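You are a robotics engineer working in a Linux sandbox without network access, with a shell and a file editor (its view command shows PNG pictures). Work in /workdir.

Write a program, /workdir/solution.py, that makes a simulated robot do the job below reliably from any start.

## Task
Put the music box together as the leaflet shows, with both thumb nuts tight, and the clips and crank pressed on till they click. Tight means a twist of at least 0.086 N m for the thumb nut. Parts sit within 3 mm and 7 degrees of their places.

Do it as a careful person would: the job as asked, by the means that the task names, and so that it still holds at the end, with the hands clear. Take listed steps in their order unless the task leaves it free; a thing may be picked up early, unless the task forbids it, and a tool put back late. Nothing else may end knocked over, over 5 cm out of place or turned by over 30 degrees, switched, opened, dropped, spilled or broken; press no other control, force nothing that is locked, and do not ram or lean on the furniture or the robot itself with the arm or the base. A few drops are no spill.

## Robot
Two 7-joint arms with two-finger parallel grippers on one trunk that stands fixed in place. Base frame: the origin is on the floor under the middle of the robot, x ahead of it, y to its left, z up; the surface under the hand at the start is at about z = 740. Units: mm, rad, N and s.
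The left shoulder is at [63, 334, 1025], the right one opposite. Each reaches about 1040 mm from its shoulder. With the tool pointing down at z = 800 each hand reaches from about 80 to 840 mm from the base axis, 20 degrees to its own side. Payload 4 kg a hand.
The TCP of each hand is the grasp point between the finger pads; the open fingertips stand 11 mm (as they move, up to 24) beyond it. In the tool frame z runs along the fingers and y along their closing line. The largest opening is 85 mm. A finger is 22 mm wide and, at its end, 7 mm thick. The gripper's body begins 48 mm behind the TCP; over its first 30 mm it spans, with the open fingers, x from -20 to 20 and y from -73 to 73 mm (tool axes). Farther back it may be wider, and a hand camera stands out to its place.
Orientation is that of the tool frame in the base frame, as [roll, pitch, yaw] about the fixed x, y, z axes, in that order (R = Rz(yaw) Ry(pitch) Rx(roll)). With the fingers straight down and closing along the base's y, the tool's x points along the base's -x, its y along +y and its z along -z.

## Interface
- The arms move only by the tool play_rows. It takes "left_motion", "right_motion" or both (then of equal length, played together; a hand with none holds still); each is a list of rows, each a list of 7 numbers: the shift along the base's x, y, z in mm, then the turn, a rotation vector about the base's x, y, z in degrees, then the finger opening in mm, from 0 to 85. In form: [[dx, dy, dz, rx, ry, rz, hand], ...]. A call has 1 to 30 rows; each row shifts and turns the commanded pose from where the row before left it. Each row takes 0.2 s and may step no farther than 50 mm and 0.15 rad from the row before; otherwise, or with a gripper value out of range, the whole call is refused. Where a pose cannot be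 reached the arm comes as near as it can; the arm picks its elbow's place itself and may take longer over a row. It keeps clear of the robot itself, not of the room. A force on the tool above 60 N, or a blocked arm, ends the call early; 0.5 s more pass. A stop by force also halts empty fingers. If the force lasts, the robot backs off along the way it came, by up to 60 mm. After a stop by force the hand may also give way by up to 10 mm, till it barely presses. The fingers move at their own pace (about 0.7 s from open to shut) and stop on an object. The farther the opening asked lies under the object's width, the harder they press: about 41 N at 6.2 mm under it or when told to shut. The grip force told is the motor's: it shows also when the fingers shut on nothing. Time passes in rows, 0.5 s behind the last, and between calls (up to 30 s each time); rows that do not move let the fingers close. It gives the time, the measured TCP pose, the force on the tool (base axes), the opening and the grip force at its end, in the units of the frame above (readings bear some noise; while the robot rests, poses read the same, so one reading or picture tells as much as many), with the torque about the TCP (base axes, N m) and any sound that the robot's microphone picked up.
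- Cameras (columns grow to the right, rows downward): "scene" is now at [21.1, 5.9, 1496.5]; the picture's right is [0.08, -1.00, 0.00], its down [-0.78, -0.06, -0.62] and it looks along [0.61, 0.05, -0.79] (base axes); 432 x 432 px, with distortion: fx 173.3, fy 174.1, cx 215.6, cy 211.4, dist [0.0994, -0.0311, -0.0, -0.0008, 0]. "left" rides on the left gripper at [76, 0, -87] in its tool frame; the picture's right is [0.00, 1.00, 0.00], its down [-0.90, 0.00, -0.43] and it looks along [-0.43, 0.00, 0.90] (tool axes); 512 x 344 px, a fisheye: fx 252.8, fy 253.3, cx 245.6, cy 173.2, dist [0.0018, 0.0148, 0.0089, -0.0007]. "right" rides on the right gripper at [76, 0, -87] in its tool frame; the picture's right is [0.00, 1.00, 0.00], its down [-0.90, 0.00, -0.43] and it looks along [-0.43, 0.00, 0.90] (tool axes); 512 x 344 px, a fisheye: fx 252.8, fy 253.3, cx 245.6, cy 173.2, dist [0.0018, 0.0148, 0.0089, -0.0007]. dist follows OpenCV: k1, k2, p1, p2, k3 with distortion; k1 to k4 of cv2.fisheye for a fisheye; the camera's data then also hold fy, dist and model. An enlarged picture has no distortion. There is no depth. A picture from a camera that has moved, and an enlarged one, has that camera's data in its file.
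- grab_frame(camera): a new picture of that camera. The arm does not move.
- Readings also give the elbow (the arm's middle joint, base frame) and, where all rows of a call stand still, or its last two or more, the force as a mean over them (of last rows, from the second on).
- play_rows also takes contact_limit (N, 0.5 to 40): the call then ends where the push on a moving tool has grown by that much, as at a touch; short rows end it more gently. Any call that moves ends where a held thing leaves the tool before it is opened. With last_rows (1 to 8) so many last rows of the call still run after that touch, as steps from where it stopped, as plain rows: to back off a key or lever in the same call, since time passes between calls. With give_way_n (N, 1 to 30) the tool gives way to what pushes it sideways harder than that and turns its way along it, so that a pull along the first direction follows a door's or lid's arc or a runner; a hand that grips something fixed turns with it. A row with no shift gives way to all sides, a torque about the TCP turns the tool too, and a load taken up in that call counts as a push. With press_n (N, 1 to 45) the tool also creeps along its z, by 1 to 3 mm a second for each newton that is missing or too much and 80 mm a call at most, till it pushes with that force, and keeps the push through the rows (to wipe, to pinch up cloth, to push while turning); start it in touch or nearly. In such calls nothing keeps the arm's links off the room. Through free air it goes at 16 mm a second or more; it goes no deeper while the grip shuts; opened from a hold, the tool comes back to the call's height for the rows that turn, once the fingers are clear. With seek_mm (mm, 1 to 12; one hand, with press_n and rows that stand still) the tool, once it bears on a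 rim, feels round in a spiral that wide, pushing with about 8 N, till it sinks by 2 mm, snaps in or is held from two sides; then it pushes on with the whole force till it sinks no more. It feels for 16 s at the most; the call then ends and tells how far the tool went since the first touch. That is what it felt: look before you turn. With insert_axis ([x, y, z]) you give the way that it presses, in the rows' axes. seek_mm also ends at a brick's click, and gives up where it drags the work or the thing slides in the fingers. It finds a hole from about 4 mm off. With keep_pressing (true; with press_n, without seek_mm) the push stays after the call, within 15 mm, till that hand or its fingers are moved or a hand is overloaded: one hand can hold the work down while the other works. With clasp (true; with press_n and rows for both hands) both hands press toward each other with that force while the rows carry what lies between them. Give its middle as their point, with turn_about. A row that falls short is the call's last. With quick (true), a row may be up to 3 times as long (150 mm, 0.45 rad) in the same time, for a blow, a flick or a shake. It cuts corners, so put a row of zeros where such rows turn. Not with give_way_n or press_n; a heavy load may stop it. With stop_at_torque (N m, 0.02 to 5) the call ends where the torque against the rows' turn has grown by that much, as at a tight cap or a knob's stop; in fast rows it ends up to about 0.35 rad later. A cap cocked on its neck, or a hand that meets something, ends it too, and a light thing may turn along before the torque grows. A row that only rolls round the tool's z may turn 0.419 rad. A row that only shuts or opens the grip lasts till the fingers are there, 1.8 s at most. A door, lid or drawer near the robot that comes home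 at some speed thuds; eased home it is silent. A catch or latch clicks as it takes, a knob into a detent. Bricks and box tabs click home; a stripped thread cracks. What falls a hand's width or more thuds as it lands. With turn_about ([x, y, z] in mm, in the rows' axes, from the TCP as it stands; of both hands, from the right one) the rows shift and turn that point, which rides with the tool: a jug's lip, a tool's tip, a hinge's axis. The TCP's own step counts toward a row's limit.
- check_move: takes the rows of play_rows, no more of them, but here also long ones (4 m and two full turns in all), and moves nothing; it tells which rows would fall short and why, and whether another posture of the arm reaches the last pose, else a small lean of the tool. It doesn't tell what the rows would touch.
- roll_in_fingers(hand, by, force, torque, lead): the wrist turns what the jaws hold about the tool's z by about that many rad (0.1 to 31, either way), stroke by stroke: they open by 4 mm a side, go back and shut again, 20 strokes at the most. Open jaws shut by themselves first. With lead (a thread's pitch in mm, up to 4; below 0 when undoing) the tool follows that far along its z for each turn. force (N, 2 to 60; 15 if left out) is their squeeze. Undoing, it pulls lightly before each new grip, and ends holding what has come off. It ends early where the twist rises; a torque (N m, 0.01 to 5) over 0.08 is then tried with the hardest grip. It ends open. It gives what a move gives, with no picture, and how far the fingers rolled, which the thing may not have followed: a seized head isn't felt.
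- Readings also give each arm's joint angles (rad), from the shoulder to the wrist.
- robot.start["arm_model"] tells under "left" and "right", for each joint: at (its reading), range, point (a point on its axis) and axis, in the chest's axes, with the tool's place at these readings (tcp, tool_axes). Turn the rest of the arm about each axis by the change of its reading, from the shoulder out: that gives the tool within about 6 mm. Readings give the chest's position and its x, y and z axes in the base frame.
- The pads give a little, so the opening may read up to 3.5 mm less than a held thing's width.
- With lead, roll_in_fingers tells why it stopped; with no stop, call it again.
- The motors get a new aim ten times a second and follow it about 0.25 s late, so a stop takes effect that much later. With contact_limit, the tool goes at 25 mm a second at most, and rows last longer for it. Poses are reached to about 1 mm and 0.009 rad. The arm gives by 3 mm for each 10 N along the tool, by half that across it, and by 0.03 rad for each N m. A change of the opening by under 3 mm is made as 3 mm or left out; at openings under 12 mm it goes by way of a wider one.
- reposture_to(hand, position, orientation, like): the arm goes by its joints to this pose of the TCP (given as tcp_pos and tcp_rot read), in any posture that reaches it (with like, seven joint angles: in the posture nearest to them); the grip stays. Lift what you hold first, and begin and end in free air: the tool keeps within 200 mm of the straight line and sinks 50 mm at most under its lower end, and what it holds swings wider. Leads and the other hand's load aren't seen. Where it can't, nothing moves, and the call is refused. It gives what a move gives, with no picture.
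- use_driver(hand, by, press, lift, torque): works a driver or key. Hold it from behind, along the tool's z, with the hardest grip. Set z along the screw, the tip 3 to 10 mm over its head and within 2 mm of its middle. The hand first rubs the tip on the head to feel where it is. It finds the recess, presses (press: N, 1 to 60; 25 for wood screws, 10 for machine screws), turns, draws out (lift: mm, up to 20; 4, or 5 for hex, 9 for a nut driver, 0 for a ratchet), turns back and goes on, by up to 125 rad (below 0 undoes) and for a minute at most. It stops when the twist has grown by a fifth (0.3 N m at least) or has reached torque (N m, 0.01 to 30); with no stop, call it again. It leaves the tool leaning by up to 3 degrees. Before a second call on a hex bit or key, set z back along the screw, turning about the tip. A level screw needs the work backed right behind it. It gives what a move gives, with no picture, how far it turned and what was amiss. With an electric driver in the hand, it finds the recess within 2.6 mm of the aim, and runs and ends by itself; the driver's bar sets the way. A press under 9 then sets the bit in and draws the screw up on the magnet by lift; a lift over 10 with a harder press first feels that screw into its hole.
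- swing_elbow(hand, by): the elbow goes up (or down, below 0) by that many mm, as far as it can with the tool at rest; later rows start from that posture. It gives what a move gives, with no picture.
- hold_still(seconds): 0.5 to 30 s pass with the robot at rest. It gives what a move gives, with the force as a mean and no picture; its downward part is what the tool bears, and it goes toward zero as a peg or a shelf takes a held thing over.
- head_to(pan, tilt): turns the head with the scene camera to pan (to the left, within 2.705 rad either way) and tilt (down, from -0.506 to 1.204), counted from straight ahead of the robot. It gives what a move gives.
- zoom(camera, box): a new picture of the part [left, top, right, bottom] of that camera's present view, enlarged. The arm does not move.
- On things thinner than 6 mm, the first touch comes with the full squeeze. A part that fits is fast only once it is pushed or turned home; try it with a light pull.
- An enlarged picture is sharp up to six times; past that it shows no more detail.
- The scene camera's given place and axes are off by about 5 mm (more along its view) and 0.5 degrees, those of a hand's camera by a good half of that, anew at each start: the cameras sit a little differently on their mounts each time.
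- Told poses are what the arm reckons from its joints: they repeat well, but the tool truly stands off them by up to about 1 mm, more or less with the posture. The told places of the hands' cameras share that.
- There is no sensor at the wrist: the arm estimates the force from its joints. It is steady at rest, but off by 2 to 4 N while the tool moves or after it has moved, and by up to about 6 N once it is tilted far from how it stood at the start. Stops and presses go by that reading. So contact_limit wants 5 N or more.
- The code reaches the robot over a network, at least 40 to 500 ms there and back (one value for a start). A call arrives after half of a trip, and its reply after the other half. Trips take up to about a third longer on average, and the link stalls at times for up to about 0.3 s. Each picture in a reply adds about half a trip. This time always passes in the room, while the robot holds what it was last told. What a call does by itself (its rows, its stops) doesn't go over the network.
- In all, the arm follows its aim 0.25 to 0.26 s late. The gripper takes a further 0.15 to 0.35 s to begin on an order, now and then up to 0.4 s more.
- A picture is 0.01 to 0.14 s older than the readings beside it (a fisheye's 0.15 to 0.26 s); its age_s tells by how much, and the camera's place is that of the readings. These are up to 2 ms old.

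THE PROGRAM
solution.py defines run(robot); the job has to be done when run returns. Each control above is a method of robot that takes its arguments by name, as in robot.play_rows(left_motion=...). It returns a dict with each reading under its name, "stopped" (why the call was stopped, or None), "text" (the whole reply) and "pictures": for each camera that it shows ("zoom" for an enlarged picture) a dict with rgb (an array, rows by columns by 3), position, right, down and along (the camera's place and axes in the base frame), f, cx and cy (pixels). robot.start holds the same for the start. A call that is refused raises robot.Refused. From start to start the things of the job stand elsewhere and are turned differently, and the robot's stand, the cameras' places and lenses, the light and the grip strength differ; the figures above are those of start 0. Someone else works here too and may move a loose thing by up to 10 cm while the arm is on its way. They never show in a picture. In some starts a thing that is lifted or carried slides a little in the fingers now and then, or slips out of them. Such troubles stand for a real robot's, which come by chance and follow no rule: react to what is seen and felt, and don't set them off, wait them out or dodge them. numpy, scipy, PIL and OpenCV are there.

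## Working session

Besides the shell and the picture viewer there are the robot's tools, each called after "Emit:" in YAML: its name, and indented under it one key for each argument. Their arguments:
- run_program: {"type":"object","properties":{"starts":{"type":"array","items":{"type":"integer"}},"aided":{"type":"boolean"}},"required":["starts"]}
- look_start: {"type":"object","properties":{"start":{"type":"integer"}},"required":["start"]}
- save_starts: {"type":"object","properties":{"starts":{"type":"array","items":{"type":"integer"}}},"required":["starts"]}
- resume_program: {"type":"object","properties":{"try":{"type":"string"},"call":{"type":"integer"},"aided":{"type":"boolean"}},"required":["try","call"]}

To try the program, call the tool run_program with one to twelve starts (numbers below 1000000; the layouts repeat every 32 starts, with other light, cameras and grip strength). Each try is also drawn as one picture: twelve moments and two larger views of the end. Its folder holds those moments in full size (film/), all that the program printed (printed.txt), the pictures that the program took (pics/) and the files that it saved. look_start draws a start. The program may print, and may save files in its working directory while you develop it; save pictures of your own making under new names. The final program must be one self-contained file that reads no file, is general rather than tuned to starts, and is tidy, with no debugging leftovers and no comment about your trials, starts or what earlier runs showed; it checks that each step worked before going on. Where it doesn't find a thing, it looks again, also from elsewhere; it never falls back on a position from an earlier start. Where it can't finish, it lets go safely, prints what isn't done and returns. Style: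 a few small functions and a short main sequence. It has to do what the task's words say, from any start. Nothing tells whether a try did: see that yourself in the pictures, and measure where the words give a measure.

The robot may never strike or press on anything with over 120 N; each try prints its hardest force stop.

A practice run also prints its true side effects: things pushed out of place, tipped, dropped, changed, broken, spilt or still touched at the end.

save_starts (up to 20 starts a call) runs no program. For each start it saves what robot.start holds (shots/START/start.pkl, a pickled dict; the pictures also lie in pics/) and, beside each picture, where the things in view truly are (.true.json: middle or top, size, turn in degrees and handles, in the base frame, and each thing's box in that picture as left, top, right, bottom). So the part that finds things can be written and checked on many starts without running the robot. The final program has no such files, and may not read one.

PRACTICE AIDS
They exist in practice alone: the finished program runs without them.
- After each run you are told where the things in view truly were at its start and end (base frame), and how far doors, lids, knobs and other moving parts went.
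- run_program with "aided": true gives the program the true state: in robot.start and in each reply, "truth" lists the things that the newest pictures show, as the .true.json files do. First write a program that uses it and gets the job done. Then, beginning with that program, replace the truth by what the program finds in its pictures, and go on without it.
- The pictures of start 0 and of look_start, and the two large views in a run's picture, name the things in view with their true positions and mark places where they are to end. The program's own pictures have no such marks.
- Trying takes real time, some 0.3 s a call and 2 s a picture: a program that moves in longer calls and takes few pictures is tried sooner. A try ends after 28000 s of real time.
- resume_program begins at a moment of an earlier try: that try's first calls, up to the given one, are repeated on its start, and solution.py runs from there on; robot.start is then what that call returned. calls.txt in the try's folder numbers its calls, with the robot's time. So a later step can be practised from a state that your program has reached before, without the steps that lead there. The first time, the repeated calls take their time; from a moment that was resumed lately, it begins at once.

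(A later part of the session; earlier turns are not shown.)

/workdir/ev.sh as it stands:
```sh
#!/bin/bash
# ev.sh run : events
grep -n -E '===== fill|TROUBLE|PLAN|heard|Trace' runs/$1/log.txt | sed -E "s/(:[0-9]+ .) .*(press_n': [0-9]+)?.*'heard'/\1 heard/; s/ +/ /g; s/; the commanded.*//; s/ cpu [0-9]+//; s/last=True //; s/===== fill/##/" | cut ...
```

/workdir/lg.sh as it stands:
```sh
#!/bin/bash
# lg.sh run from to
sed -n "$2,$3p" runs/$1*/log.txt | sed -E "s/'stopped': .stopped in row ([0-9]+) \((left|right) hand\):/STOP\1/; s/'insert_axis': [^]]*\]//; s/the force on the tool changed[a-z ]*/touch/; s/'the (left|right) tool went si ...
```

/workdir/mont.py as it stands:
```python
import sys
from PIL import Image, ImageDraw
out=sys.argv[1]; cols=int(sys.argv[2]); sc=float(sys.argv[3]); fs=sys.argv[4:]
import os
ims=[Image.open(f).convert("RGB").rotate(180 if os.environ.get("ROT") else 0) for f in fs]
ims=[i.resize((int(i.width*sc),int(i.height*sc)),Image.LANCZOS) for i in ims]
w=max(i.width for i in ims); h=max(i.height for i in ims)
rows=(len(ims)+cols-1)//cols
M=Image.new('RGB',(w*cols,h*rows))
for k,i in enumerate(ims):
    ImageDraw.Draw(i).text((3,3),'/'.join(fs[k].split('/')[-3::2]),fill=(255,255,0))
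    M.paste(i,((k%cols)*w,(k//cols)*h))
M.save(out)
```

```bash
cd /workdir; ./lg.sh 016_start9 424 494 170 | grep -v "^[0-9]* l n"
```

```text
342 r n14 d[ 0.21 0.01 -29.54] -> [-159.03 -395.9 26.68] F[-0.7 -1.7 1.6] g68.5/0 {cl: 7} 
343 r n3 -> [-158.93 -395.9 26.88] F[-0.6 -1.6 1.6] g54.0/34 
 TRUTH trinket drawer [-150. -404. 42.] {'yaw': -141.0, 'tilt': 5}
344 r n15 d[-0.08 -0.07 30. ] -> [-158.04 -396.11 56.98] F[-0.6 -0.9 -1. ] g54.0/34 {cl: 15} 
 d105 match drawer 0.75 at [-151.66 -404.07 41.82] moved [-0.16 -0.07 -2.68] [ 2.82 2.24 -0.09]
 TRUTH trinket drawer [-76. 1. 120.] {'yaw': -91.0, 'tilt': 0}
346 r n17 d[ 62.51 398.28 76.35] -> [-89.56 1.26 133.48] F[-1.1 -1.9 -1.7] g54.0/34 
 d106 match drawer 0.71 at [-78.3 0.82 119.55] moved [-0.27 -0.07 0.25] [-0.18 0.35 -0.03]
 d107 match case 0.81 at [-3.32 -0.09 43.32] moved [-1.12 1.57 0.82] [0.14 0.39 0.16]
 TRUTH trinket drawer [-123. 3. 23.] {'yaw': -91.0, 'tilt': 0}
349 r n9 d[-47.64 1.6 -96.81] -> [-136.95 2.58 36.78] F[-0.2 0.1 0.3] g54.0/34 
 d108 match drawer 0.76 at [-125.78 2.61 23.69] moved [ 0.27 -0.03 0.09] [ 0.06 -0.15 -0.01]
 d109 match case 0.88 at [-3.1 0. 42.67] moved [ 0.51 -0.01 0.17] [ 0.01 0.01 -0.04]
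 TRUTH trinket drawer [-114. 3. 23.] {'yaw': -91.0, 'tilt': 0}
358 r n3 d[10.09 0.68 -0.87] -> [-127.64 2.92 36.48] F[-1.3 -0.7 0.2] g54.0/34 
 d110 match drawer 0.76 at [-115.94 2.93 22.93] moved [0.08 0.36 0.53] [ 0.06 -0.12 0.07]
 d111 match case 0.96 at [-3.23 0.01 42.52] moved [-0.13 0. 0.02] [0. 0. 0.01]
361 r n2 d[-0.14 0.58 0.15] -> [-127.12 4.01 35.98] F[-0.4 -0.8 0.1] g54.0/33 
362 r n22 d[39. -0.43 -0. ] -> [-124.52 4.17 36.08] F[-1. -0.3 -0.7] g54.0/34 {cl: 7} {STOP6 touch'}
363 r n3 d[-0. 0. 0.] -> [-124.51 4.27 35.98] F[-9.3 -1.5 1.4] g54.0/34 {'press_n': 9, } 
364 r n4 d[-0.01 -1.2 -0. ] -> [-124.42 4.06 35.98] F[-8.5 0.8 0.5] g54.0/33 {'press_n': 9, } 
365 r n5 d[-0.01 -1.2 -0. ] -> [-124.22 3.86 35.98] F[-9.6 0.8 0.6] g54.0/34 {'press_n': 9, } 
366 r n4 d[-0.01 -1.2 -0. ] -> [-124.03 3.46 36.08] F[-9.4 1.9 0.2] g54.0/34 {'press_n': 9, } 
367 r n10 d[0.05 4.8 0. ] -> [-123.93 3.56 35.58] F[-9.5 -2.8 1.4] g54.0/33 {'press_n': 9, } 
 TRUTH trinket drawer [-110. 4. 22.] {'yaw': -90.0, 'tilt': 1}
368 r n4 d[0.01 1.2 0. ] -> [-123.92 3.96 35.38] F[-7.6 -3.2 -0.9] g54.0/34 {'press_n': 9, } 
369 r n4 d[0.01 1.2 0. ] -> [-123.6 5.35 35.18] F[-8.7 -3.9 -0.4] g54.0/34 {'press_n': 9, } 
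 TRUTH trinket drawer [-112. 7. 23.] {'yaw': -90.0, 'tilt': 0}
370 r n3 d[-7.48 0.08 0. ] -> [-125.37 7.08 36.38] F[ 0.4 -0.7 -1.5] g54.0/33 
 TRUTH trinket drawer [-119. 5. 22.] {'yaw': -90.0, 'tilt': 1}
371 r n3 d[-5.68 -1.62 -1.2 ] -> [-131.89 5.49 35.28] F[ 0.5 0.4 -1.6] g54.0/33 
 d112 match drawer 0.77 at [-120.19 5.42 21.27] moved [0.13 0.24 0.1 ] [0.12 0.14 0.04]
 d113 match case 0.99 at [-2.31 -0.01 42.41] moved [ 0.92 -0.03 -0.09] [-0. -0.01 -0.05]
374 r n2 d[ 5.09 -1.81 2.51] -> [-126.51 4.3 36.98] F[-0.5 -0.6 -1.2] g54.0/34 
 d114 match drawer 0.74 at [-114.92 3.96 23.64] moved [0.07 0.07 0.79] [ 0.06 -0.2 0.07]
 d115 match case 0.96 at [-2.22 -0.02 42.49] moved [ 0.09 -0. -0.01] [-0. -0. -0.05]
377 r n2 d[-0.23 -0.6 0.9 ] -> [-127.13 3.21 38.38] F[ 0.1 -0.1 -0.6] g54.0/33 
378 r n22 d[39. -0.5 0. ] -> [-123.62 3.75 38.18] F[-1.7 -1. -0.8] g54.0/33 {cl: 7} {STOP5 touch'}
379 r n3 d[-0. -0. 0.] -> [-123.52 3.95 38.48] F[-9.7 -1.2 1. ] g54.0/33 {'press_n': 9, } 
380 r n4 d[-0.02 -1.2 0. ] -> [-123.52 3.85 38.38] F[-9.2 0.2 0. ] g54.0/34 {'press_n': 9, } 
381 r n4 d[-0.02 -1.2 0. ] -> [-123.43 3.55 38.38] F[-8.9 1.4 -0.5] g54.0/34 {'press_n': 9, } 
382 r n4 d[-0.02 -1.2 0. ] -> [-123.23 3.14 38.38] F[-8.9 2.6 -0.7] g54.0/34 {'press_n': 9, } 
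383 r n10 d[ 0.06 4.8 -0. ] -> [-123.03 3.24 37.98] F[-9. -3. 0.9] g54.0/33 {'press_n': 9, } 
384 r n4 d[ 0.02 1.2 -0. ] -> [-123.02 3.74 37.78] F[-8.4 -3.2 0.4] g54.0/34 {'press_n': 9, } 
385 r n4 d[ 0.02 1.2 -0. ] -> [-122.9 5.04 37.28] F[-9.3 -3.7 0.3] g54.0/33 {'press_n': 9, } 
386 r n4 d[-8.17 0.1 -0. ] -> [-126.26 7.2 38.88] F[-0.5 0.4 0.3] g54.0/33 
387 r n3 d[-4.77 -2. -1.6 ] -> [-130.31 4.57 36.78] F[-1.5 -0.7 0.8] g54.0/34 
 d116 match drawer 0.77 at [-118.89 4.51 22.74] moved [-0.16 0.33 0.04] [ 0.14 -0.04 0.03]
 d117 match case 0.99 at [-1.36 -0.05 42.42] moved [ 0.86 -0.03 -0.08] [-0. -0.01 -0.02]
390 r n2 d[ 4.55 -0.75 -1.55] -> [-126.02 3.89 35.18] F[-0.7 -1.3 -0.5] g54.0/34 
 d118 match drawer 0.74 at [-114.51 3.7 21.35] moved [0.04 0.09 0.28] [ 0.05 -0.18 0.17]
 d119 match case 0.97 at [-1.43 -0.05 42.51] moved [-0.07 0. 0.01] [0. 0. 0.03]
393 r n2 d[ 0.2 -0.2 0.14] -> [-126.31 4.3 35.08] F[-0.6 -1.4 -0.8] g54.0/34 
394 r n22 d[39. -0.5 0. ] -> [-122.72 3.73 35.58] F[-2.7 -0.8 -0.9] g54.0/33 {cl: 7} {STOP6 touch'}
395 r n3 d[ 0. -0. 0.] -> [-122.62 3.73 34.88] F[-9.1 -2.5 1.8] g54.0/33 {'press_n': 9, } 
396 r n4 d[-0.02 -1.2 0. ] -> [-122.62 3.73 34.88] F[-8.6 -1.1 1.1] g54.0/33 {'press_n': 9, } 
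397 r n4 d[-0.02 -1.2 0. ] -> [-122.53 3.53 34.88] F[-9.6 -0.3 1.6] g54.0/34 {'press_n': 9, } 
398 r n4 d[-0.02 -1.2 0. ] -> [-122.43 3.23 34.88] F[-9. 0.7 1.1] g54.0/33 {'press_n': 9, } 
399 r n10 d[ 0.06 4.8 -0. ] -> [-122.33 3.43 34.48] F[-9.3 -3.5 1.6] g54.0/34 {'press_n': 9, } 
400 r n4 d[ 0.02 1.2 -0. ] -> [-122.22 3.93 34.48] F[-8.9 -4.3 0.4] g54.0/33 {'press_n': 9, } 
401 r n4 d[ 0.02 1.2 -0. ] -> [-122.08 6.02 34.28] F[-8.3 -3.8 -0.4] g54.0/34 {'press_n': 9, } 
402 r n4 d[-8.18 0.1 -0. ] -> [-125.96 7.19 35.68] F[-1.8 -0.9 -0.6] g54.0/34 
 TRUTH thumb nut [-33. -33. 80.] {'yaw': -164.0, 'tilt': 0}
403 r n3 d[-4.28 -1. -1.4 ] -> [-130.18 6.56 34.28] F[-0.8 -1.1 -0.7] g54.0/34 
TROUBLE the trinket drawer does not go in
```

```bash
cd /workdir; rm -f v/a.png; python3 mont.py v/a.png 3 0.9 runs/016_start9/d107.jpg runs/016_start9/d110.jpg runs/016_start9/d111.jpg; grep -n "TRUTH trinket\|TRUTH music box case" runs/016_start9/log.txt | tail -8;  cat bias.py; cat pecks.py
```

```text
784:  TRUTH trinket drawer [-117.    1.   23.] {'yaw': -91.0, 'tilt': 0}
793:  TRUTH trinket drawer [-67.  -0.  22.] {'yaw': -91.0, 'tilt': 0}
801:  TRUTH trinket drawer [-37.  -1.  22.] {'yaw': -91.0, 'tilt': 0}
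839:  TRUTH music box case [ 8. -4. 42.] {'yaw': -91.0, 'tilt': 0}
876:  TRUTH trinket drawer [-33.  -1.  22.] {'yaw': -90.0, 'tilt': 0}
881:  TRUTH music box case [12. -2. 42.] {'yaw': -90.0, 'tilt': 0}
918:  TRUTH trinket drawer [-29.   2.  22.] {'yaw': -89.0, 'tilt': 0}
924:  TRUTH music box case [15.  2. 42.] {'yaw': -89.0, 'tilt': 0}
import re,sys,glob,collections,numpy as np
out=collections.defaultdict(list)
vec=lambda s:np.array(s.split(),float)
for f in sorted(g for a in sys.argv[1:] for g in glob.glob(f'runs/{a}*/log.txt')):
    L=[l for l in open(f).read().split('\n') if 'TRUTH' not in l]; kind=None; s=f.split('start')[1].split('/')[0]; last={}; armed=False; cur=None
    for l in L:
        if l.startswith('PLAN'): kind=l.split(' cost')[0].split()[-1] if 'last=True' in l else None; side=re.search(r'(left|right)',l).group(1)[0]; armed=False
        if 'match case' in l: armed=True
        if 'TROUBLE' in l: cur=None
        m=re.match(r'\d+ (.) \w+ n\d+ d\[(.*?)\] -> \[(.*?)\] F\[(.*?)\] g([\d.]+)/(\d+)',l)
        if m and kind and m[1]==side:
            p=vec(m[3]); d=vec(m[2]); F=vec(m[4]); held=float(m[5])>3 and int(m[6])>10
            if armed and 'contact_limit\': 7' in l and held and not cur:
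                cur=dict(u=d/np.linalg.norm(d),p=last['p'],F=last['F'],stop='stopped' in l and (p-last['p'])@d/np.linalg.norm(d)<5); armed=False
            elif cur and not held:
                e=last['p']-cur['p']+.15*(last['F']-cur['F']); e-=cur['u']*(e@cur['u']); k=np.abs(cur['u'])<.5
                out[kind].append((f"{s}{side}{'*' if cur['stop'] else ''}",e[k])); cur=None
            last=dict(p=p,F=F)
for k,v in out.items():
    E=np.array([e for _,e in v]); print(k,'median',np.median(E,0).round(1),' '.join(f'{n}({e[0]:.1f},{e[1]:.1f})' for n,e in v) if k in('clip','drawer','crank','cover') else f'sd {E.std(0).round(1)}')
import re,sys,glob,collections,numpy as np
out=collections.defaultdict(list)
vec=lambda s:np.array(s.split(),float)
for f in sorted(g for a in sys.argv[1:] for g in glob.glob(f'runs/{a}*/log.txt')):
    L=[l for l in open(f).read().split('\n') if 'TRUTH' not in l]; kind=None; s=f.split('start')[1].split('/')[0]; last={}; armed=False
    for l in L:
        if l.startswith('PLAN'): kind=l.split(' cost')[0].split()[-1] if 'last=True' in l else None; side=re.search(r'(left|right)',l).group(1)[0]; armed=False
        if 'match case' in l: armed=True
        m=re.match(r'\d+ (.) \w+ n\d+ d\[(.*?)\] -> \[(.*?)\] F\[(.*?)\] g([\d.]+)/(\d+)',l)
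        if m:
            p=vec(m[3]); d=vec(m[2])
            if kind and armed and m[1]==side and 'contact_limit\': 7' in l and float(m[5])>3 and int(m[6])>10:
                u=d/np.linalg.norm(d); out[kind].append(f"{s}:{(p-last[m[1]])@u:.1f}/{np.linalg.norm(d):.0f}"+('*' if 'stopped' in l else '')+f"({-vec(m[4])@u:.0f}N)"); armed=False
            last[m[1]]=p
for k,v in out.items(): print(k,' '.join(v))
```

View /workdir/v/a.png

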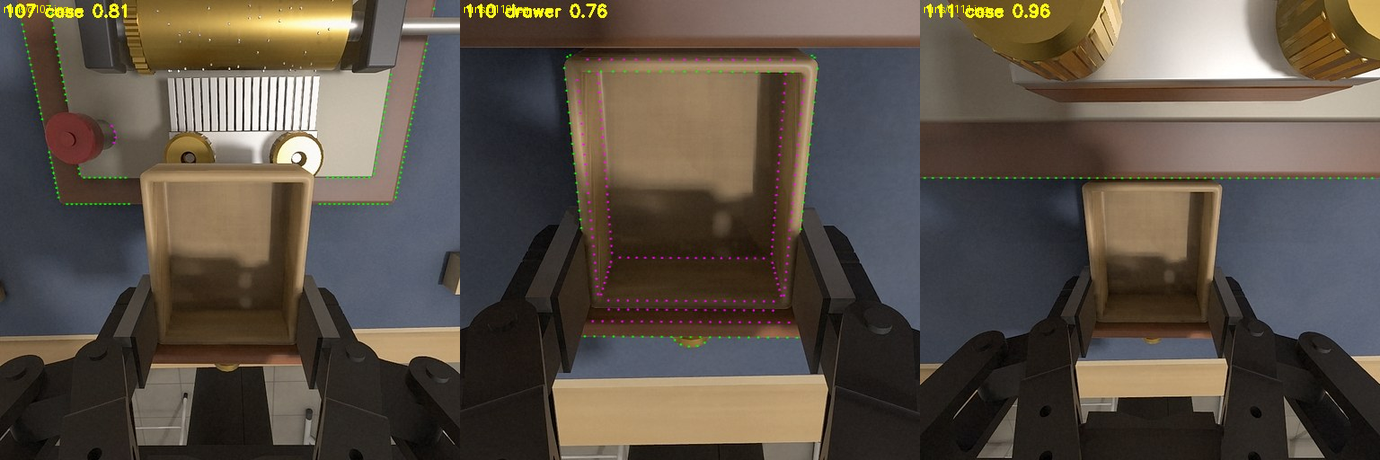

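```bash
cd /workdir; for s in 7 10 14 16 0 2 12; do echo "--- $s"; ./ev.sh 016_start$s | grep -B1 TROUBLE | grep -v '^--' ; done; python3 pecks.py 016; python3 bias.py 016
```

```text
--- 7
158:PLAN bearing clip cost 2.36 left w33.4 from [-115. 312. 7.] tilts 46 45 end [17. 50. 71.]
169:TROUBLE the left arm was stopped in row 16 (left hand): the held thing left the tool
285:PLAN bearing clip cost 2.75 right w33.4 from [-116. 310. 5.] tilts 39 60 end [ 19. -63. 71.]
333:TROUBLE the bearing clip is not in its seat
621:PLAN crank cost 1.90 right w12.8 from [ -36. -316. 15.] tilts 36 33 end [ 16. -114. 70.]
633:TROUBLE the right arm was stopped in row 14 (right hand): the held thing left the tool
642:PLAN crank cost 7.57 right w16.0 from [ -58. -220. 7.] tilts 47 60 end [ 18. -117. 70.]
692:TROUBLE the crank does not go in
--- 10
133:PLAN bearing clip cost 1.27 right w33.4 from [-213. 231. -0.] tilts 26 30 end [17. 49. 71.]
189:TROUBLE the bearing clip is not in its seat
197:PLAN bearing clip cost 2.77 left w33.4 from [-124. 335. 5.] tilts 28 60 end [19. 50. 71.]
218:TROUBLE the left arm does not get there
242:PLAN bearing clip cost 2.96 left w33.4 from [-119. 314. 5.] tilts 31 60 end [19. 50. 71.]
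264:TROUBLE the left arm does not get there
285:PLAN bearing clip cost 2.96 left w33.4 from [-120. 313. 4.] tilts 31 60 end [19. 50. 71.]
305:TROUBLE the left arm does not get there
355:PLAN bearing clip cost 8.72 left w33.4 last=False from [20. 49. 85.] tilts 29 60 end [-120. 322. 6.]
367:TROUBLE the fingers missed the bearing clip
489:PLAN comb block cost 0.32 right w70 from [-183. 45. 9.] tilts 0 0 end [-26. -3. 56.]
501:TROUBLE the right arm was stopped in row 12 (right hand): the held thing left the tool
585:PLAN thumb nut cost 0.35 right w22 from [-153. 132. 8.] tilts 1 0 end [-24. 21. 85.]
594:TROUBLE the thumb nut is not in the fingers
--- 14
175:PLAN bearing clip cost 4.90 left w9.5 last=False from [-173. 321. 6.] tilts 1 0 end [-119. 320. 6.]
185:TROUBLE the fingers missed the bearing clip
516:PLAN crank cost 8.71 right w17.2 last=False from [ 106. -273. 7.] tilts 14 15 end [-129. 145. 8.]
528:TROUBLE the right arm was stopped in row 6 (right hand): the held thing left the tool
566:PLAN crank cost 6.50 right w12.8 last=False from [-136. -106. 8.] tilts 45 52 end [-144. -28. 4.]
578:TROUBLE the right arm was stopped in row 5 (right hand): the held thing left the tool
612:PLAN crank cost 0.48 right w12.8 from [-145. -6. 17.] tilts 31 30 end [ 18. -114. 70.]
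661:TROUBLE the crank does not go in
686:PLAN crank cost 0.48 right w12.8 from [-136. -107. 16.] tilts 30 30 end [ 20. -117. 70.]
734:TROUBLE the crank does not go in
--- 16
135:PLAN bearing clip cost 2.28 left w33.4 from [-47. 321. 7.] tilts 23 60 end [19. 50. 71.]
203:TROUBLE the bearing clip does not go in
520:PLAN trinket drawer cost 0.90 right w54 from [ -96. -329. 17.] tilts 7 0 end [-97. -0. 10.]
596:TROUBLE the trinket drawer does not go in
--- 0
--- 2
174:PLAN bearing clip cost 3.32 left w33.4 from [105. 225. 5.] tilts 46 45 end [ 17. -61. 71.]
186:TROUBLE the left arm was stopped in row 6 (left hand): the held thing left the tool
--- 12
280:PLAN comb block cost 0.32 left w70 from [-155. -5. 9.] tilts 0 0 end [-34. -7. 56.]
285:TROUBLE the comb block is no longer where it was
cylinder 0:13.0/14(3N) 10:5.0/14*(1N) 12:12.8/14(3N) 14:12.9/14(-0N) 16:12.7/14(2N) 2:12.2/14(2N) 6:12.5/14(4N) 7:8.0/14*(-3N) 8:1.7/14*(3N) 9:13.0/14(4N)
clip 0:5.0/9*(4N) 0:6.5/9(7N) 0:1.8/9*(2N) 0:8.4/9(1N) 10:8.9/9(2N) 10:18.3/22*(-0N) 10:20.1/23*(1N) 10:19.3/22*(-1N) 10:8.5/9(2N) 10:2.6/9*(2N) 10:8.4/9(4N) 12:9.0/9(3N) 12:9.1/9(1N) 14:9.6/9(1N) 14:8.6/9(4N) 16:2.0/9*(2N) 16:2.6/9*(2N) 16:3.2/9*(2N) 16:5.4/9(7N) 16:5.0/9(7N) 16:8.8/9(2N) 16:9.0/9(1N) 2:8.2/9(-2N) 2:2.5/9*(-1N) 2:2.5/9*(0N) 2:8.3/9(-1N) 6:9.5/9(1N) 6:8.8/9*(-0N) 6:5.2/9(5N) 6:5.0/9(6N) 6:5.4/9(4N) 6:9.4/9(1N) 7:6.8/9(3N) 7:8.7/9(-2N) 7:2.2/9*(2N) 7:8.7/9(1N) 8:2.5/9*(3N) 8:2.1/9*(2N) 8:2.0/9*(1N) 8:3.4/9*(2N) 8:8.1/9(3N) 8:8.5/9(2N) 9:9.2/9(1N) 9:2.3/9*(2N) 9:10.0/9(2N)
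flywheel 0:18.8/20(4N) 10:19.8/20(0N) 12:18.8/20(3N) 14:18.9/20(5N) 16:19.6/20(2N) 2:18.8/20(5N) 6:2.9/20*(3N) 7:18.4/20(2N) 8:19.6/20(2N) 9:4.4/20*(1N)
block 0:13.9/40*(-1N) 10:3.4/40*(-3N) 12:14.3/40*(-2N) 14:6.1/40*(1N) 16:38.9/40(3N) 2:15.1/40*(-1N) 6:38.2/40(3N) 7:4.5/40*(-3N) 8:39.4/40(1N) 9:2.3/40*(1N) 9:13.9/40*(-2N)
comb 0:4.3/13*(1N) 10:14.0/13(1N) 12:13.7/13(2N) 14:13.7/13(2N) 16:13.6/13(-1N) 2:13.6/13(-1N) 6:13.3/13(-1N) 7:14.1/13(-2N) 8:13.3/13(2N) 9:13.1/13(1N)
nut 0:5.4/8(4N) 0:3.0/8*(-0N) 10:7.1/8(2N) 10:3.0/8*(-0N) 12:5.3/8(5N) 12:6.1/8(6N) 14:6.9/8(2N) 14:6.8/8(6N) 16:2.6/8*(-0N) 16:6.3/8(2N) 2:6.7/8(6N) 2:6.5/8(4N) 6:6.1/8(5N) 6:6.3/8(3N) 7:6.8/8(3N) 7:6.3/8(2N) 8:6.1/8(3N) 8:5.5/8(3N) 9:6.5/8(4N) 9:6.4/8(5N)
drawer 0:3.0/39*(3N) 0:3.3/39*(2N) 10:38.2/39(2N) 12:5.4/39*(0N) 14:38.7/39(-1N) 16:2.5/39*(2N) 16:4.1/39*(1N) 16:3.7/39*(-1N) 16:2.5/39*(0N) 2:3.4/39*(3N) 2:38.6/39(1N) 7:38.3/39(2N) 8:3.4/39*(1N) 8:4.1/39*(1N) 8:4.6/39*(1N) 8:3.3/39*(3N) 8:3.9/39*(2N) 8:4.5/39*(2N) 8:4.1/39*(1N) 8:3.5/39*(3N) 9:2.6/39*(1N) 9:3.5/39*(2N) 9:3.6/39*(3N) 9:3.7/39*(3N) 9:3.8/39*(1N) 9:3.4/39*(2N) 9:2.9/39*(2N) 9:3.0/39*(3N) 9:3.1/39*(2N) 9:38.9/39(0N)
crank 0:14.1/14(2N) 10:5.1/14*(2N) 10:13.6/14(3N) 12:13.5/14(1N) 14:3.5/14*(1N) 14:3.3/14*(1N) 14:3.3/14*(2N) 14:3.4/14*(0N) 14:4.1/14*(1N) 14:2.6/14*(-0N) 14:13.6/14(2N) 16:13.8/14(2N) 2:13.9/14(-0N) 7:3.4/14*(1N) 7:3.6/14*(-1N) 7:3.7/14*(-1N) 7:4.6/14*(0N) 7:4.4/14*(-1N) 7:13.5/14(0N) 8:13.8/14(-0N) 9:4.6/14*(-1N) 9:13.4/14(1N)
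cover 0:45.7/54*(-3N) 10:52.7/54(1N) 12:53.1/54(1N) 14:52.4/54(2N) 16:50.3/54*(-2N) 2:51.5/54(7N) 7:52.5/54(1N) 8:45.9/54*(0N) 9:52.7/54(1N)
cylinder median [-0.1 -0.4] sd [1.1 1.4]
clip median [0.1 0.1] 0l(-0.6,-1.5) 0r*(0.1,-1.0) 10r(0.3,-0.0) 10l(0.1,0.0) 10l(0.2,-0.5) 10l(0.1,0.5) 10l(0.2,0.4) 10r*(-0.3,0.3) 12l(0.2,1.7) 12r(0.1,-1.1) 14l(0.6,0.3) 14r(-0.1,-0.2) 16l(0.1,-0.2) 16l(-0.4,-0.6) 16l(0.3,0.6) 2l(0.2,0.5) 2l*(-0.7,0.3) 6l(0.4,-0.1) 6l(0.2,1.3) 6l(-0.2,0.3) 6r(-0.1,0.3) 7l(-0.7,-0.3) 7r(1.4,1.8) 7r*(-0.6,-0.5) 8l(-0.2,-0.6) 8l*(0.4,0.6) 8r(-0.3,0.1) 9l(0.0,1.4) 9l*(-0.3,-3.4)
flywheel median [-0.   0.1] sd [0.6 0.4]
block median [-0.4 -0.3] sd [1.  0.9]
comb median [-0.1 -0.1] sd [0.8 0.3]
nut median [0.1 0. ] sd [0.7 1. ]
drawer median [ 0.3 -0. ] 0r*(-2.5,0.7) 10r(-1.3,-0.3) 12r(1.4,-0.4) 14r(0.7,-0.0) 16r(0.5,0.9) 16r*(2.0,-0.7) 2r*(0.4,0.3) 7r(2.3,1.0) 8r(0.3,0.2) 8r(1.2,-0.7) 8r*(-3.2,1.3) 9r(0.1,-0.8) 9r(0.1,0.6) 9r(0.2,-0.1) 9l(-0.7,-0.0)
crank median [ 0.2 -0. ] 0r(1.4,0.5) 10r(2.8,-0.1) 12r(-0.6,0.2) 14r(-0.6,0.0) 14r(-0.3,-0.6) 14r(-0.4,-0.7) 16r(0.2,-0.1) 2r(0.2,-0.0) 7r(0.9,-0.3) 7r*(-2.7,0.6) 8r(1.0,-0.0) 9r*(1.1,-0.8)
cover median [-0.  0.] 0r(-1.0,-1.4) 10r(0.0,0.1) 12r(0.1,0.0) 14r(-0.0,-0.2) 16r(-1.4,1.7) 2r(0.3,-0.1) 7r(-0.4,-0.0) 8r(4.1,2.6) 9r(-0.2,0.1)
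```

```bash
cd /workdir; ./lg.sh 016_start6 140 166 150; echo; ./lg.sh 016_start16 146 175 150
```

```text
 TRUTH bearing clip [-183. 284. 37.] {'yaw': -132.0, 'tilt': 90}
107 l n14 d[-0.03 -0.01 30. ] -> [-185.33 289.03 57.26] F[ 0.1 2.8 -0.2] g33.6/41 {cl: 15} 
 d32 match clip 0.96 at [-183.44 283.45 36.55] moved [0.05 0.71 0.18] [-0.85 -0.69 0.43]
 TRUTH bearing clip [ 17. 50. 115.] {'yaw': 90.0, 'tilt': 0}
109 l n28 d[ 203.74 -218.57 62.15] -> [ 16.51 70.81 120.16] F[-0.7 2.8 -1. ] g33.6/41 
 d33 match clip 0.93 at [ 16.98 50.39 115.07] moved [ 0.49 -0.18 0.9 ] [-1.71 -1.74 0.34]
 d34 match case 0.87 at [ 0.07 -0.58 42.65] moved [ 0.47 -0.25 0.15] [ 0.08 -0.01 -0.04]
112 l swin n1 d[0 0 0] -> [ 16.41 70.81 120.26] F[ 0.5 3.3 -1.1] g33.6/41 {'by': 60.9014752341584} 
 TRUTH bearing clip [19. 49. 96.] {'yaw': 90.0, 'tilt': 1}
113 l n4 d[ 2.08 -1.27 -17.91] -> [ 18.91 70.01 101.76] F[0.8 2.8 0. ] g33.6/41 
 d35 match clip 0.97 at [18.9 46.84 91.38] moved [ 0.21 -3.1 -4.5 ] [-11.39 0.95 -0.18]
 d36 match case 0.84 at [-0.23 -0.53 42.24] moved [-0.31 -0.01 -0.26] [ 0.12 0.04 -0. ]
 TRUTH bearing clip [18. 50. 92.] {'yaw': 90.0, 'tilt': 13}
116 l n3 d[-1.24 -0.29 0.09] -> [ 17.31 69.01 101.46] F[0.3 2.8 0.9] g33.6/41 
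 d37 match clip 0.95 at [17.35 48.29 83.71] moved [-0.28 -0.36 -3.23] [-1.27 0.04 0.09]
 d38 match case 0.83 at [-0.31 -0.33 41.99] moved [-0.04 0.11 -0.51] [0.04 0.05 0.01]
119 l n2 d[0.9 0.97 3.91] -> [ 18.61 70.11 106.36] F[0.3 2.2 0.2] g33.6/41 
 TRUTH bearing clip [19. 51. 87.] {'yaw': 90.0, 'tilt': 13}
120 l n7 d[-0. 0. -9.] -> [18.71 70.01 96.86] F[-0.3 1.8 1. ] g33.6/41 {cl: 7} 
121 l n7 -> [19.21 70.21 96.56] F[-5.2 5.1 16. ] g33.6/42 {'press_n': 16, } 
122 l n7 -> [19.11 70.31 96.56] F[-7.5 6.3 24.1] g33.6/41 {'press_n': 24, } 
123 l n7 -> [18.91 70.01 97.06] F[1.1 1.9 3. ] g33.6/41 {'press_n': 4, } 
 TRUTH bearing clip [29. 62. 53.] {'yaw': -178.0, 'tilt': 90}
124 l n3 -> [18.91 69.81 94.96] F[-0.2 2.1 0.1] g40.8/0 
125 l n14 d[-0.37 0. 30. ] -> [ 18.41 70.51 124.66] F[ 0.4 2.2 -0.5] g40.8/0 {cl: 15} 
126 l n2 d[-0.11 0. 9.37] -> [ 17.91 70.21 133.96] F[ 0.1 2.2 -0.3] g40.8/0 
127 l n3 -> [ 17.91 70.21 133.86] F[ 0.1 2.2 -0.2] g0.0/28 

114 l n19 d[ 52.83 -250.89 60.11] -> [ 18.53 70.14 118.7 ] F[1.5 2.5 1.1] g33.5/38 
 d30 match clip 0.94 at [ 18.61 48.9 113.1 ] moved [-0.17 0.01 -0.34] [ 2.66 -0.01 0.3 ]
 d31 match case 0.87 at [ 1.02 -0.04 42.47] moved [ 0.02 0.29 -0.03] [-0.17 -0.08 0.28]
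117 l swin n1 d[0 0 0] -> [ 18.83 70.35 118.8 ] F[0.3 1.5 0.2] g33.5/38 {'by': 95.29002228808167} 
 TRUTH bearing clip [19. 50. 96.] {'yaw': 88.0, 'tilt': 1}
118 l n4 d[ -0.05 1.18 -17.73] -> [ 19.28 71.67 101.3 ] F[0.1 1.3 1.6] g33.5/38 
 d32 match clip 0.92 at [19.57 50.72 96.33] moved [ 0.02 0.67 -0.44] [ 7.29 0.25 -0.05]
 d33 match case 0.86 at [ 0.85 -0.2 42.24] moved [-0.23 -0.03 -0.26] [-0.02 -0.13 -0.06]
 TRUTH bearing clip [18. 49. 86.] {'yaw': 88.0, 'tilt': 1}
121 l n3 d[-0.76 -0.24 -9.86] -> [17.8 71.11 91.3 ] F[1. 0.9 1. ] g33.5/38 
 d34 match clip 0.92 at [18. 49.63 86.65] moved [-0.04 0.02 -0.45] [ 0.28 0.22 -0.15]
 d35 match case 0.87 at [ 0.73 -0.22 42.16] moved [-0.22 -0.01 -0.34] [-0.01 -0.15 -0.02]
124 l n2 d[0.54 0.3 0.09] -> [18.86 72.15 91.5 ] F[0.2 0.4 0.4] g33.5/38 
125 l n7 d[ 0. 0. -9.] -> [18.75 72.55 89.5 ] F[0.8 0.8 2.4] g33.5/38 {cl: 7} {STOP5 touch'}
126 l n3 -> [18.85 72.45 89.3 ] F[-0.7 2.3 9.5] g33.5/38 {'press_n': 9, } 
127 l n4 d[-0.7 0.02 -0. ] -> [18.85 72.55 89.3 ] F[1.2 1.6 8.9] g33.5/37 {'press_n': 9, } 
128 l n4 d[-0.7 0.02 -0. ] -> [18.75 72.55 89.4 ] F[2.7 1.2 8.4] g33.5/37 {'press_n': 9, } 
129 l n4 d[-0.7 0.02 -0. ] -> [18.75 72.55 89.3 ] F[ 2.6 1.5 10. ] g33.5/39 {'press_n': 9, } 
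130 l n7 d[ 2.8 -0.09 0. ] -> [19.37 72.07 89.2 ] F[ 0.3 2.1 10.3] g33.5/37 {'press_n': 9, } 
131 l n4 d[ 0.7 -0.02 0. ] -> [19.77 72.08 89.1 ] F[-0.1 1.6 8.6] g33.5/37 {'press_n': 9, } 
132 l n4 d[ 0.7 -0.02 0. ] -> [20.48 71.81 89. ] F[1.1 2.4 8.2] g33.5/38 {'press_n': 9, } 
133 l n3 d[-0. -0. 6.5] -> [20.47 72.01 91.3 ] F[1.5 0.7 0.7] g33.5/38 
 TRUTH bearing clip [20. 50. 91.] {'yaw': 88.0, 'tilt': 0}
134 l n3 d[-0. -0.2 4.2] -> [20.37 71.9 95.8 ] F[-0.5 1.4 1.6] g33.5/38 
 d36 match clip 0.93 at [20.44 50.27 91.77] moved [-0.17 -0.03 -0.01] [ 0.05 0.06 -0.08]
 d37 match case 0.87 at [ 0.53 -0.19 42.36] moved [-0.32 0.03 -0.14] [-0.04 -0.13 0.01]
137 l n2 d[-2.25 -0.35 -4.26] -> [18.29 71.43 91.3 ] F[0.3 0.8 1.9] g33.5/38 
 d38 match clip 0.91 at [18.31 49.95 86.87] moved [-0.17 0.07 -0.24] [-0.06 -2.66 1.74]
 d39 match case 0.87 at [ 0.65 -0.3 42.24] moved [ 0.03 -0.08 -0.26] [-0.05 -0.15 -0. ]
140 l n2 d[ 0.47 -0.15 0.03] -> [19.72 70.58 91.3 ] F[-0.7 1.6 1.1] g33.5/38 
```

```bash
cd /workdir; ./lg.sh 016_start10 143 168 150; echo ...; ./lg.sh 016_start10 206 220 190
```

```text
 d29 match clip 0.67 at [-213.14 230.81 23.05] moved [ 2.1 0.71 -8.61] [ 2.05 -6.06 2.47]
 TRUTH bearing clip [-70. 86. 101.] {'yaw': 148.0, 'tilt': 156}
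113 r n30 d[ 156.77 -137.07 70.89] -> [-72.55 83.26 121.82] F[-0.2 -0.4 -0.4] g33.6/42 
 TRUTH bearing clip [ 15. 46. 120.] {'yaw': 91.0, 'tilt': 177}
114 r n10 d[ 90.44 -36.73 20.25] -> [ 15.24 41.23 141.22] F[ 0.4 -0.4 2.2] g33.6/42 
 d30 match clip 0.67 at [ 15.9 48.47 111.99] moved [0.18 0.34 0.01] [ 0.24 -0.34 -0.42]
 d31 match case 0.88 at [-0.84 0.04 43.45] moved [0.52 0.82 0.95] [-0.13 0.06 0.03]
 TRUTH bearing clip [ 16. 48. 106.] {'yaw': 92.0, 'tilt': 177}
117 r n4 d[ 1.73 1.88 -15.24] -> [ 17.16 43.43 127.02] F[0.2 0.6 0.6] g33.6/42 
 d32 match clip 0.71 at [17.27 50.63 97.29] moved [-0.04 0.23 -0.27] [0.07 0.29 0.65]
 d33 match case 0.88 at [-0.88 0.01 43.55] moved [0.01 0.07 1.05] [-0.16 0.04 0.02]
 TRUTH bearing clip [16. 48. 96.] {'yaw': 91.0, 'tilt': 177}
120 r n3 d[-0.19 -0.16 -9.08] -> [ 17.15 43.33 117.02] F[ 0.6 -0.4 0.1] g33.6/42 
 d34 match clip 0.70 at [17.74 50.23 87.47] moved [0.14 0.08 0. ] [-0.18 -0.3 -0.35]
 d35 match case 0.87 at [-0.8 -0.04 43.75] moved [0.11 0.07 1.25] [-0.19 0.05 0. ]
123 r n2 d[-0.13 -0.27 1.25] -> [ 17.14 43.13 118.32] F[ 2.2 -0.1 0.6] g33.6/42 
 TRUTH bearing clip [17. 46. 88.] {'yaw': 91.0, 'tilt': 177}
124 r n7 d[ 0. -0. -9.] -> [ 17.54 43.21 109.42] F[1.2 0.4 1.9] g33.6/42 {cl: 7} 
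125 r n7 -> [ 17.83 42.99 106.02] F[-3.2 -3.6 16.8] g33.6/42 {'press_n': 16, } 
126 r n7 -> [ 18.24 43.07 105.52] F[-5.4 -5. 23.9] g33.6/42 {'press_n': 24, } 
127 r n7 -> [ 17.54 43.21 105.62] F[ 1.4 -0.7 3.2] g33.6/42 {'press_n': 4, } 
 TRUTH bearing clip [17. 46. 84.] {'yaw': 91.0, 'tilt': 180}
128 r n3 -> [ 17.32 42.82 102.42] F[-0.5 -0.8 -0.2] g40.9/0 
129 r n15 d[-0.35 -0.01 30. ] -> [ 17.22 42.72 133.12] F[ 1.4 -1. -1.6] g40.9/0 {cl: 15} 
130 r n2 d[-0.02 -0. 1.66] -> [ 16.91 42.54 134.72] F[ 0.9 -1.5 -1.8] g40.9/0 
131 r n3 -> [ 16.91 42.54 134.72] F[ 0.9 -1.5 -1.8] g0.0/27 
...
169 l n15 d[-0.28 -0.05 30. ] -> [-122.36 327.44 56.37] F[-1.7 0.1 -0.3] g33.6/42 {cl: 15} 
 d43 match clip 0.99 at [-122.98 334.21 35.74] moved [ 0.44 -0.71 0.73] [-0.36 0.14 0. ]
 TRUTH bearing clip [ 18. 48. 113.] {'yaw': 93.0, 'tilt': 3}
171 l n14 d[ 155.83 -249.17 65.54] -> [ 19.12 69.33 122.47] F[ 3.9 3. -0.4] g33.6/41 
 d44 match clip 0.96 at [ 19.29 49.17 114.34] moved [ 0.22 -0.42 0.25] [ 2.49 0.1 -0.14]
 d45 match case 0.88 at [-0.75 0.01 43.1 ] moved [-1.48 -0.06 0.6 ] [-0.08 0.1 -0.1 ]
174 l swin n1 d[0 0 0] -> [ 18.81 69.25 122.87] F[ 4.2 1.4 -2.6] g33.6/41 {'by': 118.99729288608523} 
 TRUTH bearing clip [ 19. 48. 101.] {'yaw': 93.0, 'tilt': 0}
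175 l n4 d[ -1.33 0.67 -18.59] -> [ 19.55 69.91 109.67] F[5.3 4.1 6. ] g33.6/42 
176 l n2 d[-2.03 -0.03 -5.39] -> [ 19.44 69.71 109.77] F[ 7. 4.4 11.7] g33.6/42 
177 l n2 d[-1.93 0.17 -5.49] -> [ 19.26 70.03 109.67] F[ 7.5 4.3 18.3] g33.6/42 
178 l n2 d[-1.73 -0.13 -5.39] -> [ 19.14 69.73 109.77] F[10.1 4.3 23.7] g33.6/42 
TROUBLE the left arm does not get there
 TRUTH bearing clip [11. 50. 84.] {'yaw': 106.0, 'tilt': 180}
 TRUTH bearing clip [ 11. 50. 109.] {'yaw': 93.0, 'tilt': 2}
```

```bash
cd /workdir; grep -n "recognise clip\|match clip" runs/016_start10/log.txt | head -8 | cut -c1-120; rm -f v/a.png; R=runs/016_start; n=$(grep "recognise clip" ${R}10/log.txt | grep -- "-21" | head -1 | sed -E 's/ *d([0-9]+).*/\1/'); python3 mont.py v/a.png 3 0.75 ${R}6/d033.jpg ${R}6/d035.jpg ${R}16/d034.jpg ${R}10/d$(printf %03d $n).jpg ${R}10/d028.jpg ${R}10/d029.jpg
```

```text
93:  d16 recognise clip 0.70 at [-213.03  230.65   -0.24] moved [ 11.47   3.53 -14.39] [70.47 34.66 19.6 ]
96:  d17 recognise clip 0.89 at [-123.76  334.9     4.75] moved [ 1.01 -1.29  0.63] [-3.36  0.21 -0.34]
137:  d28 match clip 0.65 at [-215.16  229.8     1.36] moved [-2.13 -0.85  1.6 ] [ 1.36 -0.14 -0.74]
143:  d29 match clip 0.67 at [-213.14  230.81   23.05] moved [ 2.1   0.71 -8.61] [ 2.05 -6.06  2.47]
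148:  d30 match clip 0.67 at [ 15.9   48.47 111.99] moved [0.18 0.34 0.01] [ 0.24 -0.34 -0.42]
152:  d32 match clip 0.71 at [17.27 50.63 97.29] moved [-0.04  0.23 -0.27] [0.07 0.29 0.65]
156:  d34 match clip 0.70 at [17.74 50.23 87.47] moved [0.14 0.08 0.  ] [-0.18 -0.3  -0.35]
184:  d37 match clip 0.61 at [19.91 49.69 78.65] moved [ 2.14 -0.34  0.95] [ 4.05 -0.6  11.87]
```

View /workdir/v/a.png

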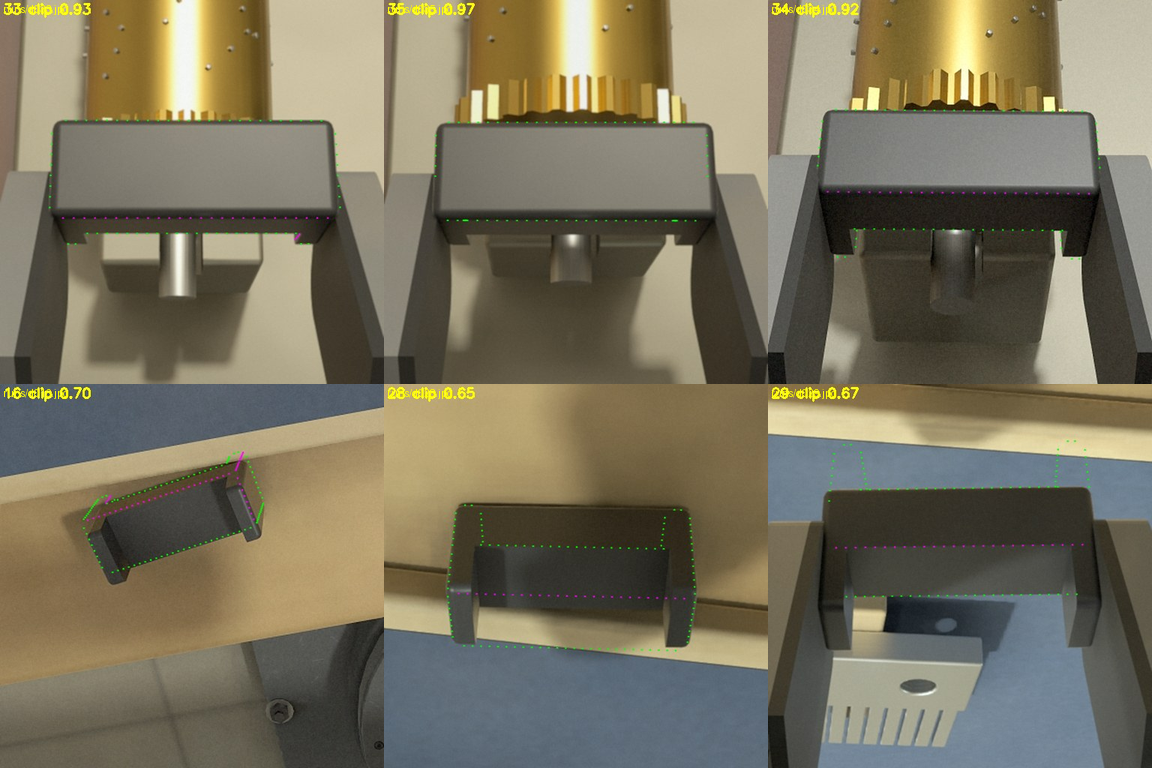

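```bash
cd /workdir; nproc; for r in "14 612 661" "14 686 734" "14 745 830" "7 642 692" "7 692 790"; do set -- $r; echo "-- $r"; ./lg.sh 016_start$1 $2 $3 140 | grep -E "TRUTH (crank|pin|music box case)|match crank|STOP|heard|PLAN" | grep -v " l n" | sed -E 's/moved.*//; s/ F\[.*//' | awk '/match crank/{m=$0;next} /STOP|^[0-9]+ r/{print m; m=""} {print}' | grep -v '^$' | tail -13; done; grep "TRUTH pin" runs/016_start14/log.txt | tail -2;  grep "TRUTH pin" runs/016_start7/log.txt | tail -2
```

```text
2
-- 14 612 661
PLAN crank cost 0.48 right w12.8 last=True from [-145. -6. 17.] tilts 31 30 end [ 18. -114. 70.] cpu 3
 TRUTH crank [ 18. -135. 124.] {'yaw': -2.0, 'tilt': 90}
 TRUTH crank [ 19. -157. 57.] {'yaw': -2.0, 'tilt': 90}
 TRUTH crank [ 18. -148. 59.] {'yaw': -2.0, 'tilt': 90}
 d141 match crank 0.90 at [ 18.31 -147.53 59.2 ] 
534 r n10 d[ 0.58 13.99 0. ] -> [ 17.56 -158.5 58.21]
 TRUTH crank [ 18. -152. 59.] {'yaw': -3.0, 'tilt': 90}
 TRUTH music box case [ 3. -1. 41.] {'yaw': -92.0, 'tilt': 0}
 d145 match crank 0.89 at [ 19.47 -148.35 60.08] 
542 r n10 d[ 0.59 13.99 0. ] -> [ 18.98 -159.15 58.71]
 TRUTH pin cylinder [ 21. -35. 70.] {'yaw': -2.0, 'tilt': 90}
 d149 match crank 0.90 at [ 17.18 -148.2 59.53] 
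550 r n9 d[ 0.6 13.99 0. ] -> [ 17.08 -159.21 59.31]
-- 14 686 734
PLAN crank cost 0.48 right w12.8 last=True from [-136. -107. 16.] tilts 30 30 end [ 20. -117. 70.] cpu 3
 TRUTH crank [ 20. -138. 124.] {'yaw': -2.0, 'tilt': 90}
 d160 match crank 0.90 at [ 19.21 -147.71 59.05] 
596 r n10 d[ 0.61 13.99 0. ] -> [ 19.45 -161.64 59.81]
 TRUTH crank [ 21. -146. 59.] {'yaw': -2.0, 'tilt': 92}
 d164 match crank 0.90 at [ 20.01 -148.01 59.59] 
604 r n9 d[ 0.62 13.99 0. ] -> [ 21.05 -161.49 60.41]
 d168 match crank 0.92 at [ 18.14 -148.99 60.03] 
612 r n9 d[ 0.65 13.99 0. ] -> [ 17.86 -161.69 60.11]
-- 14 745 830
PLAN crank cost 0.48 right w12.8 last=True from [-136. -107. 16.] tilts 30 30 end [ 21. -118. 70.] cpu 3
 TRUTH crank [ 20. -137. 58.] {'yaw': -3.0, 'tilt': 90}
 d179 match crank 0.91 at [ 20.36 -149.12 58.71] 
663 r n10 d[ 0.89 17.92 -0.23] -> [ 20.52 -150.5 88.31]
664 r n6 d[-0.01 9.32 -0.53] -> [ 20.21 -150.21 88.31]
 TRUTH music box case [ 6. -3. 41.] {'yaw': -93.0, 'tilt': 0}
 TRUTH pin cylinder [ 26. -33. 70.] {'yaw': -1.0, 'tilt': 90}
 TRUTH crank [ 26. -132. 58.] {'yaw': -2.0, 'tilt': 90}
 TRUTH music box case [ 8. 0. 41.] {'yaw': -92.0, 'tilt': 0}
667 r n7 -> [ 26.41 -143.42 89.51]
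PLAN clear cover cost 0.16 right w17.6 last=True from [ -11. -351. 42.] tilts 15 15 end [ 4. -1. 39.] cpu 2
-- 7 642 692
PLAN crank cost 7.57 right w16.0 last=True from [ -58. -220. 7.] tilts 47 60 end [ 18. -117. 70.] cpu 22
 TRUTH crank [ -50. -214. 36.] {'yaw': -121.0, 'tilt': 88}
 TRUTH crank [ 26. -139. 125.] {'yaw': -1.0, 'tilt': 88}
 TRUTH crank [ 26. -158. 61.] {'yaw': -6.0, 'tilt': 91}
 TRUTH crank [ 26. -149. 61.] {'yaw': -6.0, 'tilt': 91}
 d153 match crank 0.96 at [ 23.33 -147.77 59.21] 
558 r n10 d[ 1.29 13.94 0. ] -> [ 33.25 -139.66 86.23]
 d157 match crank 0.96 at [ 24.29 -148.01 60.1 ] 
566 r n10 d[ 1.29 13.94 0. ] -> [ 33.23 -139.46 86.53]
 TRUTH crank [ 28. -154. 61.] {'yaw': -6.0, 'tilt': 91}
 d161 match crank 0.96 at [ 21.36 -147.81 60.04] 
574 r n10 d[ 1.31 13.94 0. ] -> [ 31.47 -139.91 86.23]
-- 7 692 790
621 r n10 d[ 1.3 13.94 0. ] -> [ 33.92 -140.4 85.93]
 d176 match crank 0.96 at [ 25.23 -148.75 59.13] 
629 r n9 d[ 1.32 13.94 0. ] -> [ 33.94 -140.6 86.03]
 TRUTH crank [ 26. -136. 61.] {'yaw': -6.0, 'tilt': 91}
 TRUTH crank [ 20. -136. 57.] {'yaw': -7.0, 'tilt': 96}
 TRUTH music box case [ 4. -2. 42.] {'yaw': -95.0, 'tilt': 0}
 d180 match crank 0.98 at [ 22.1 -148.61 60.24] 
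643 r n10 d[ 1.82 18.37 0.25] -> [ 18.26 -149.69 87.53]
 TRUTH pin cylinder [ 22. -36. 71.] {'yaw': -5.0, 'tilt': 90}
644 r n6 d[0.32 9.07 0.25] -> [ 19.26 -149.6 87.73]
 TRUTH crank [ 23. -134. 57.] {'yaw': -4.0, 'tilt': 95}
646 r n7 -> [ 19.62 -146.86 88.33]
PLAN clear cover cost 0.02 right w17.6 last=True from [ 98. -307. 41.] tilts 1 0 end [ 1. -1. 39.] cpu 2
  TRUTH pin cylinder [ 21. -35.  70.] {'yaw': -2.0, 'tilt': 90}
  TRUTH pin cylinder [ 26. -33.  70.] {'yaw': -1.0, 'tilt': 90}
  TRUTH pin cylinder [ 19. -34.  71.] {'yaw': -5.0, 'tilt': 90}
  TRUTH pin cylinder [ 22. -36.  71.] {'yaw': -5.0, 'tilt': 90}
```

```bash
cd /workdir; rm -f v/a.png; R=runs/016_start; python3 mont.py v/a.png 4 0.62 ${R}14/d141.jpg ${R}14/d142.jpg ${R}7/d153.jpg ${R}7/d154.jpg ${R}8/d022.jpg ${R}8/d023.jpg ${R}8/d024.jpg ${R}8/d025.jpg; ./lg.sh 016_start8 96 110 140
```

```text
PLAN pin cylinder cost 2.22 left w31.4 last=True from [ 54. 303. 21.] tilts 44 45 end [18. -6. 70.] cpu 1
74 l n3 -> [ 80.61 373.65 145.31] F[-0.4 -0.3 0.3] g45.2/0 
75 l n14 d[-25.18 -35.39 -69.06] -> [ 53.68 339.84 76.11] F[ 0.1 -1.7 1.4] g45.2/0 
 d18 match cylinder 0.54 at [ 54.04 300.96 24.02] moved [-0.22 -1.95 2.61] [-1.51 -0.01 0.03]
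TROUBLE the pin cylinder is no longer where it was
77 l n15 d[ 0.01 0. 30. ] -> [ 53.59 340.14 106.21] F[-0.8 -2. -1.1] g45.2/0 {cl: 15} 
78 l n19 d[-115.64 -253.97 197.27] -> [-71.88 90.54 303.41] F[-0.2 0.4 0.6] g45.2/0 
79 l n3 -> [-71.78 90.63 303.41] F[-0.3 0.5 0.5] g85.2/0 
81 l n6 d[-19.72 -80.86 8.51] -> [-95.33 10.44 311.01] F[0.4 1. 0. ] g85.2/0 
 d19 match case 0.84 at [-0.16 0.29 42.4 ] moved [-0.01 0.29 -0.1 ] [-0.25 -0.18 -0.02]
83 l n14 d[128.55 318.67 -95.9 ] -> [ 46.61 323.72 215.61] F[ 0.1 0.1 -0.5] g85.2/0 
85 l n6 d[-51.58 -65.3 -14.16] -> [ -7.76 260.62 201.31] F[ 0.7 0.5 -0.6] g85.2/0 
 d20 recognise cylinder 0.70 at [ 54.24 302.89 21.01] moved [-0.02 -0.02 -0.4 ] [-0.48 -0. -0.01]
PLAN pin cylinder cost 2.27 left w31.4 last=True from [ 54. 303. 21.] tilts 44 45 end [18. -6. 70.] cpu 1
87 l n3 -> [ -7.66 260.62 201.21] F[ 0.5 0.4 -0.5] g45.2/0 
```

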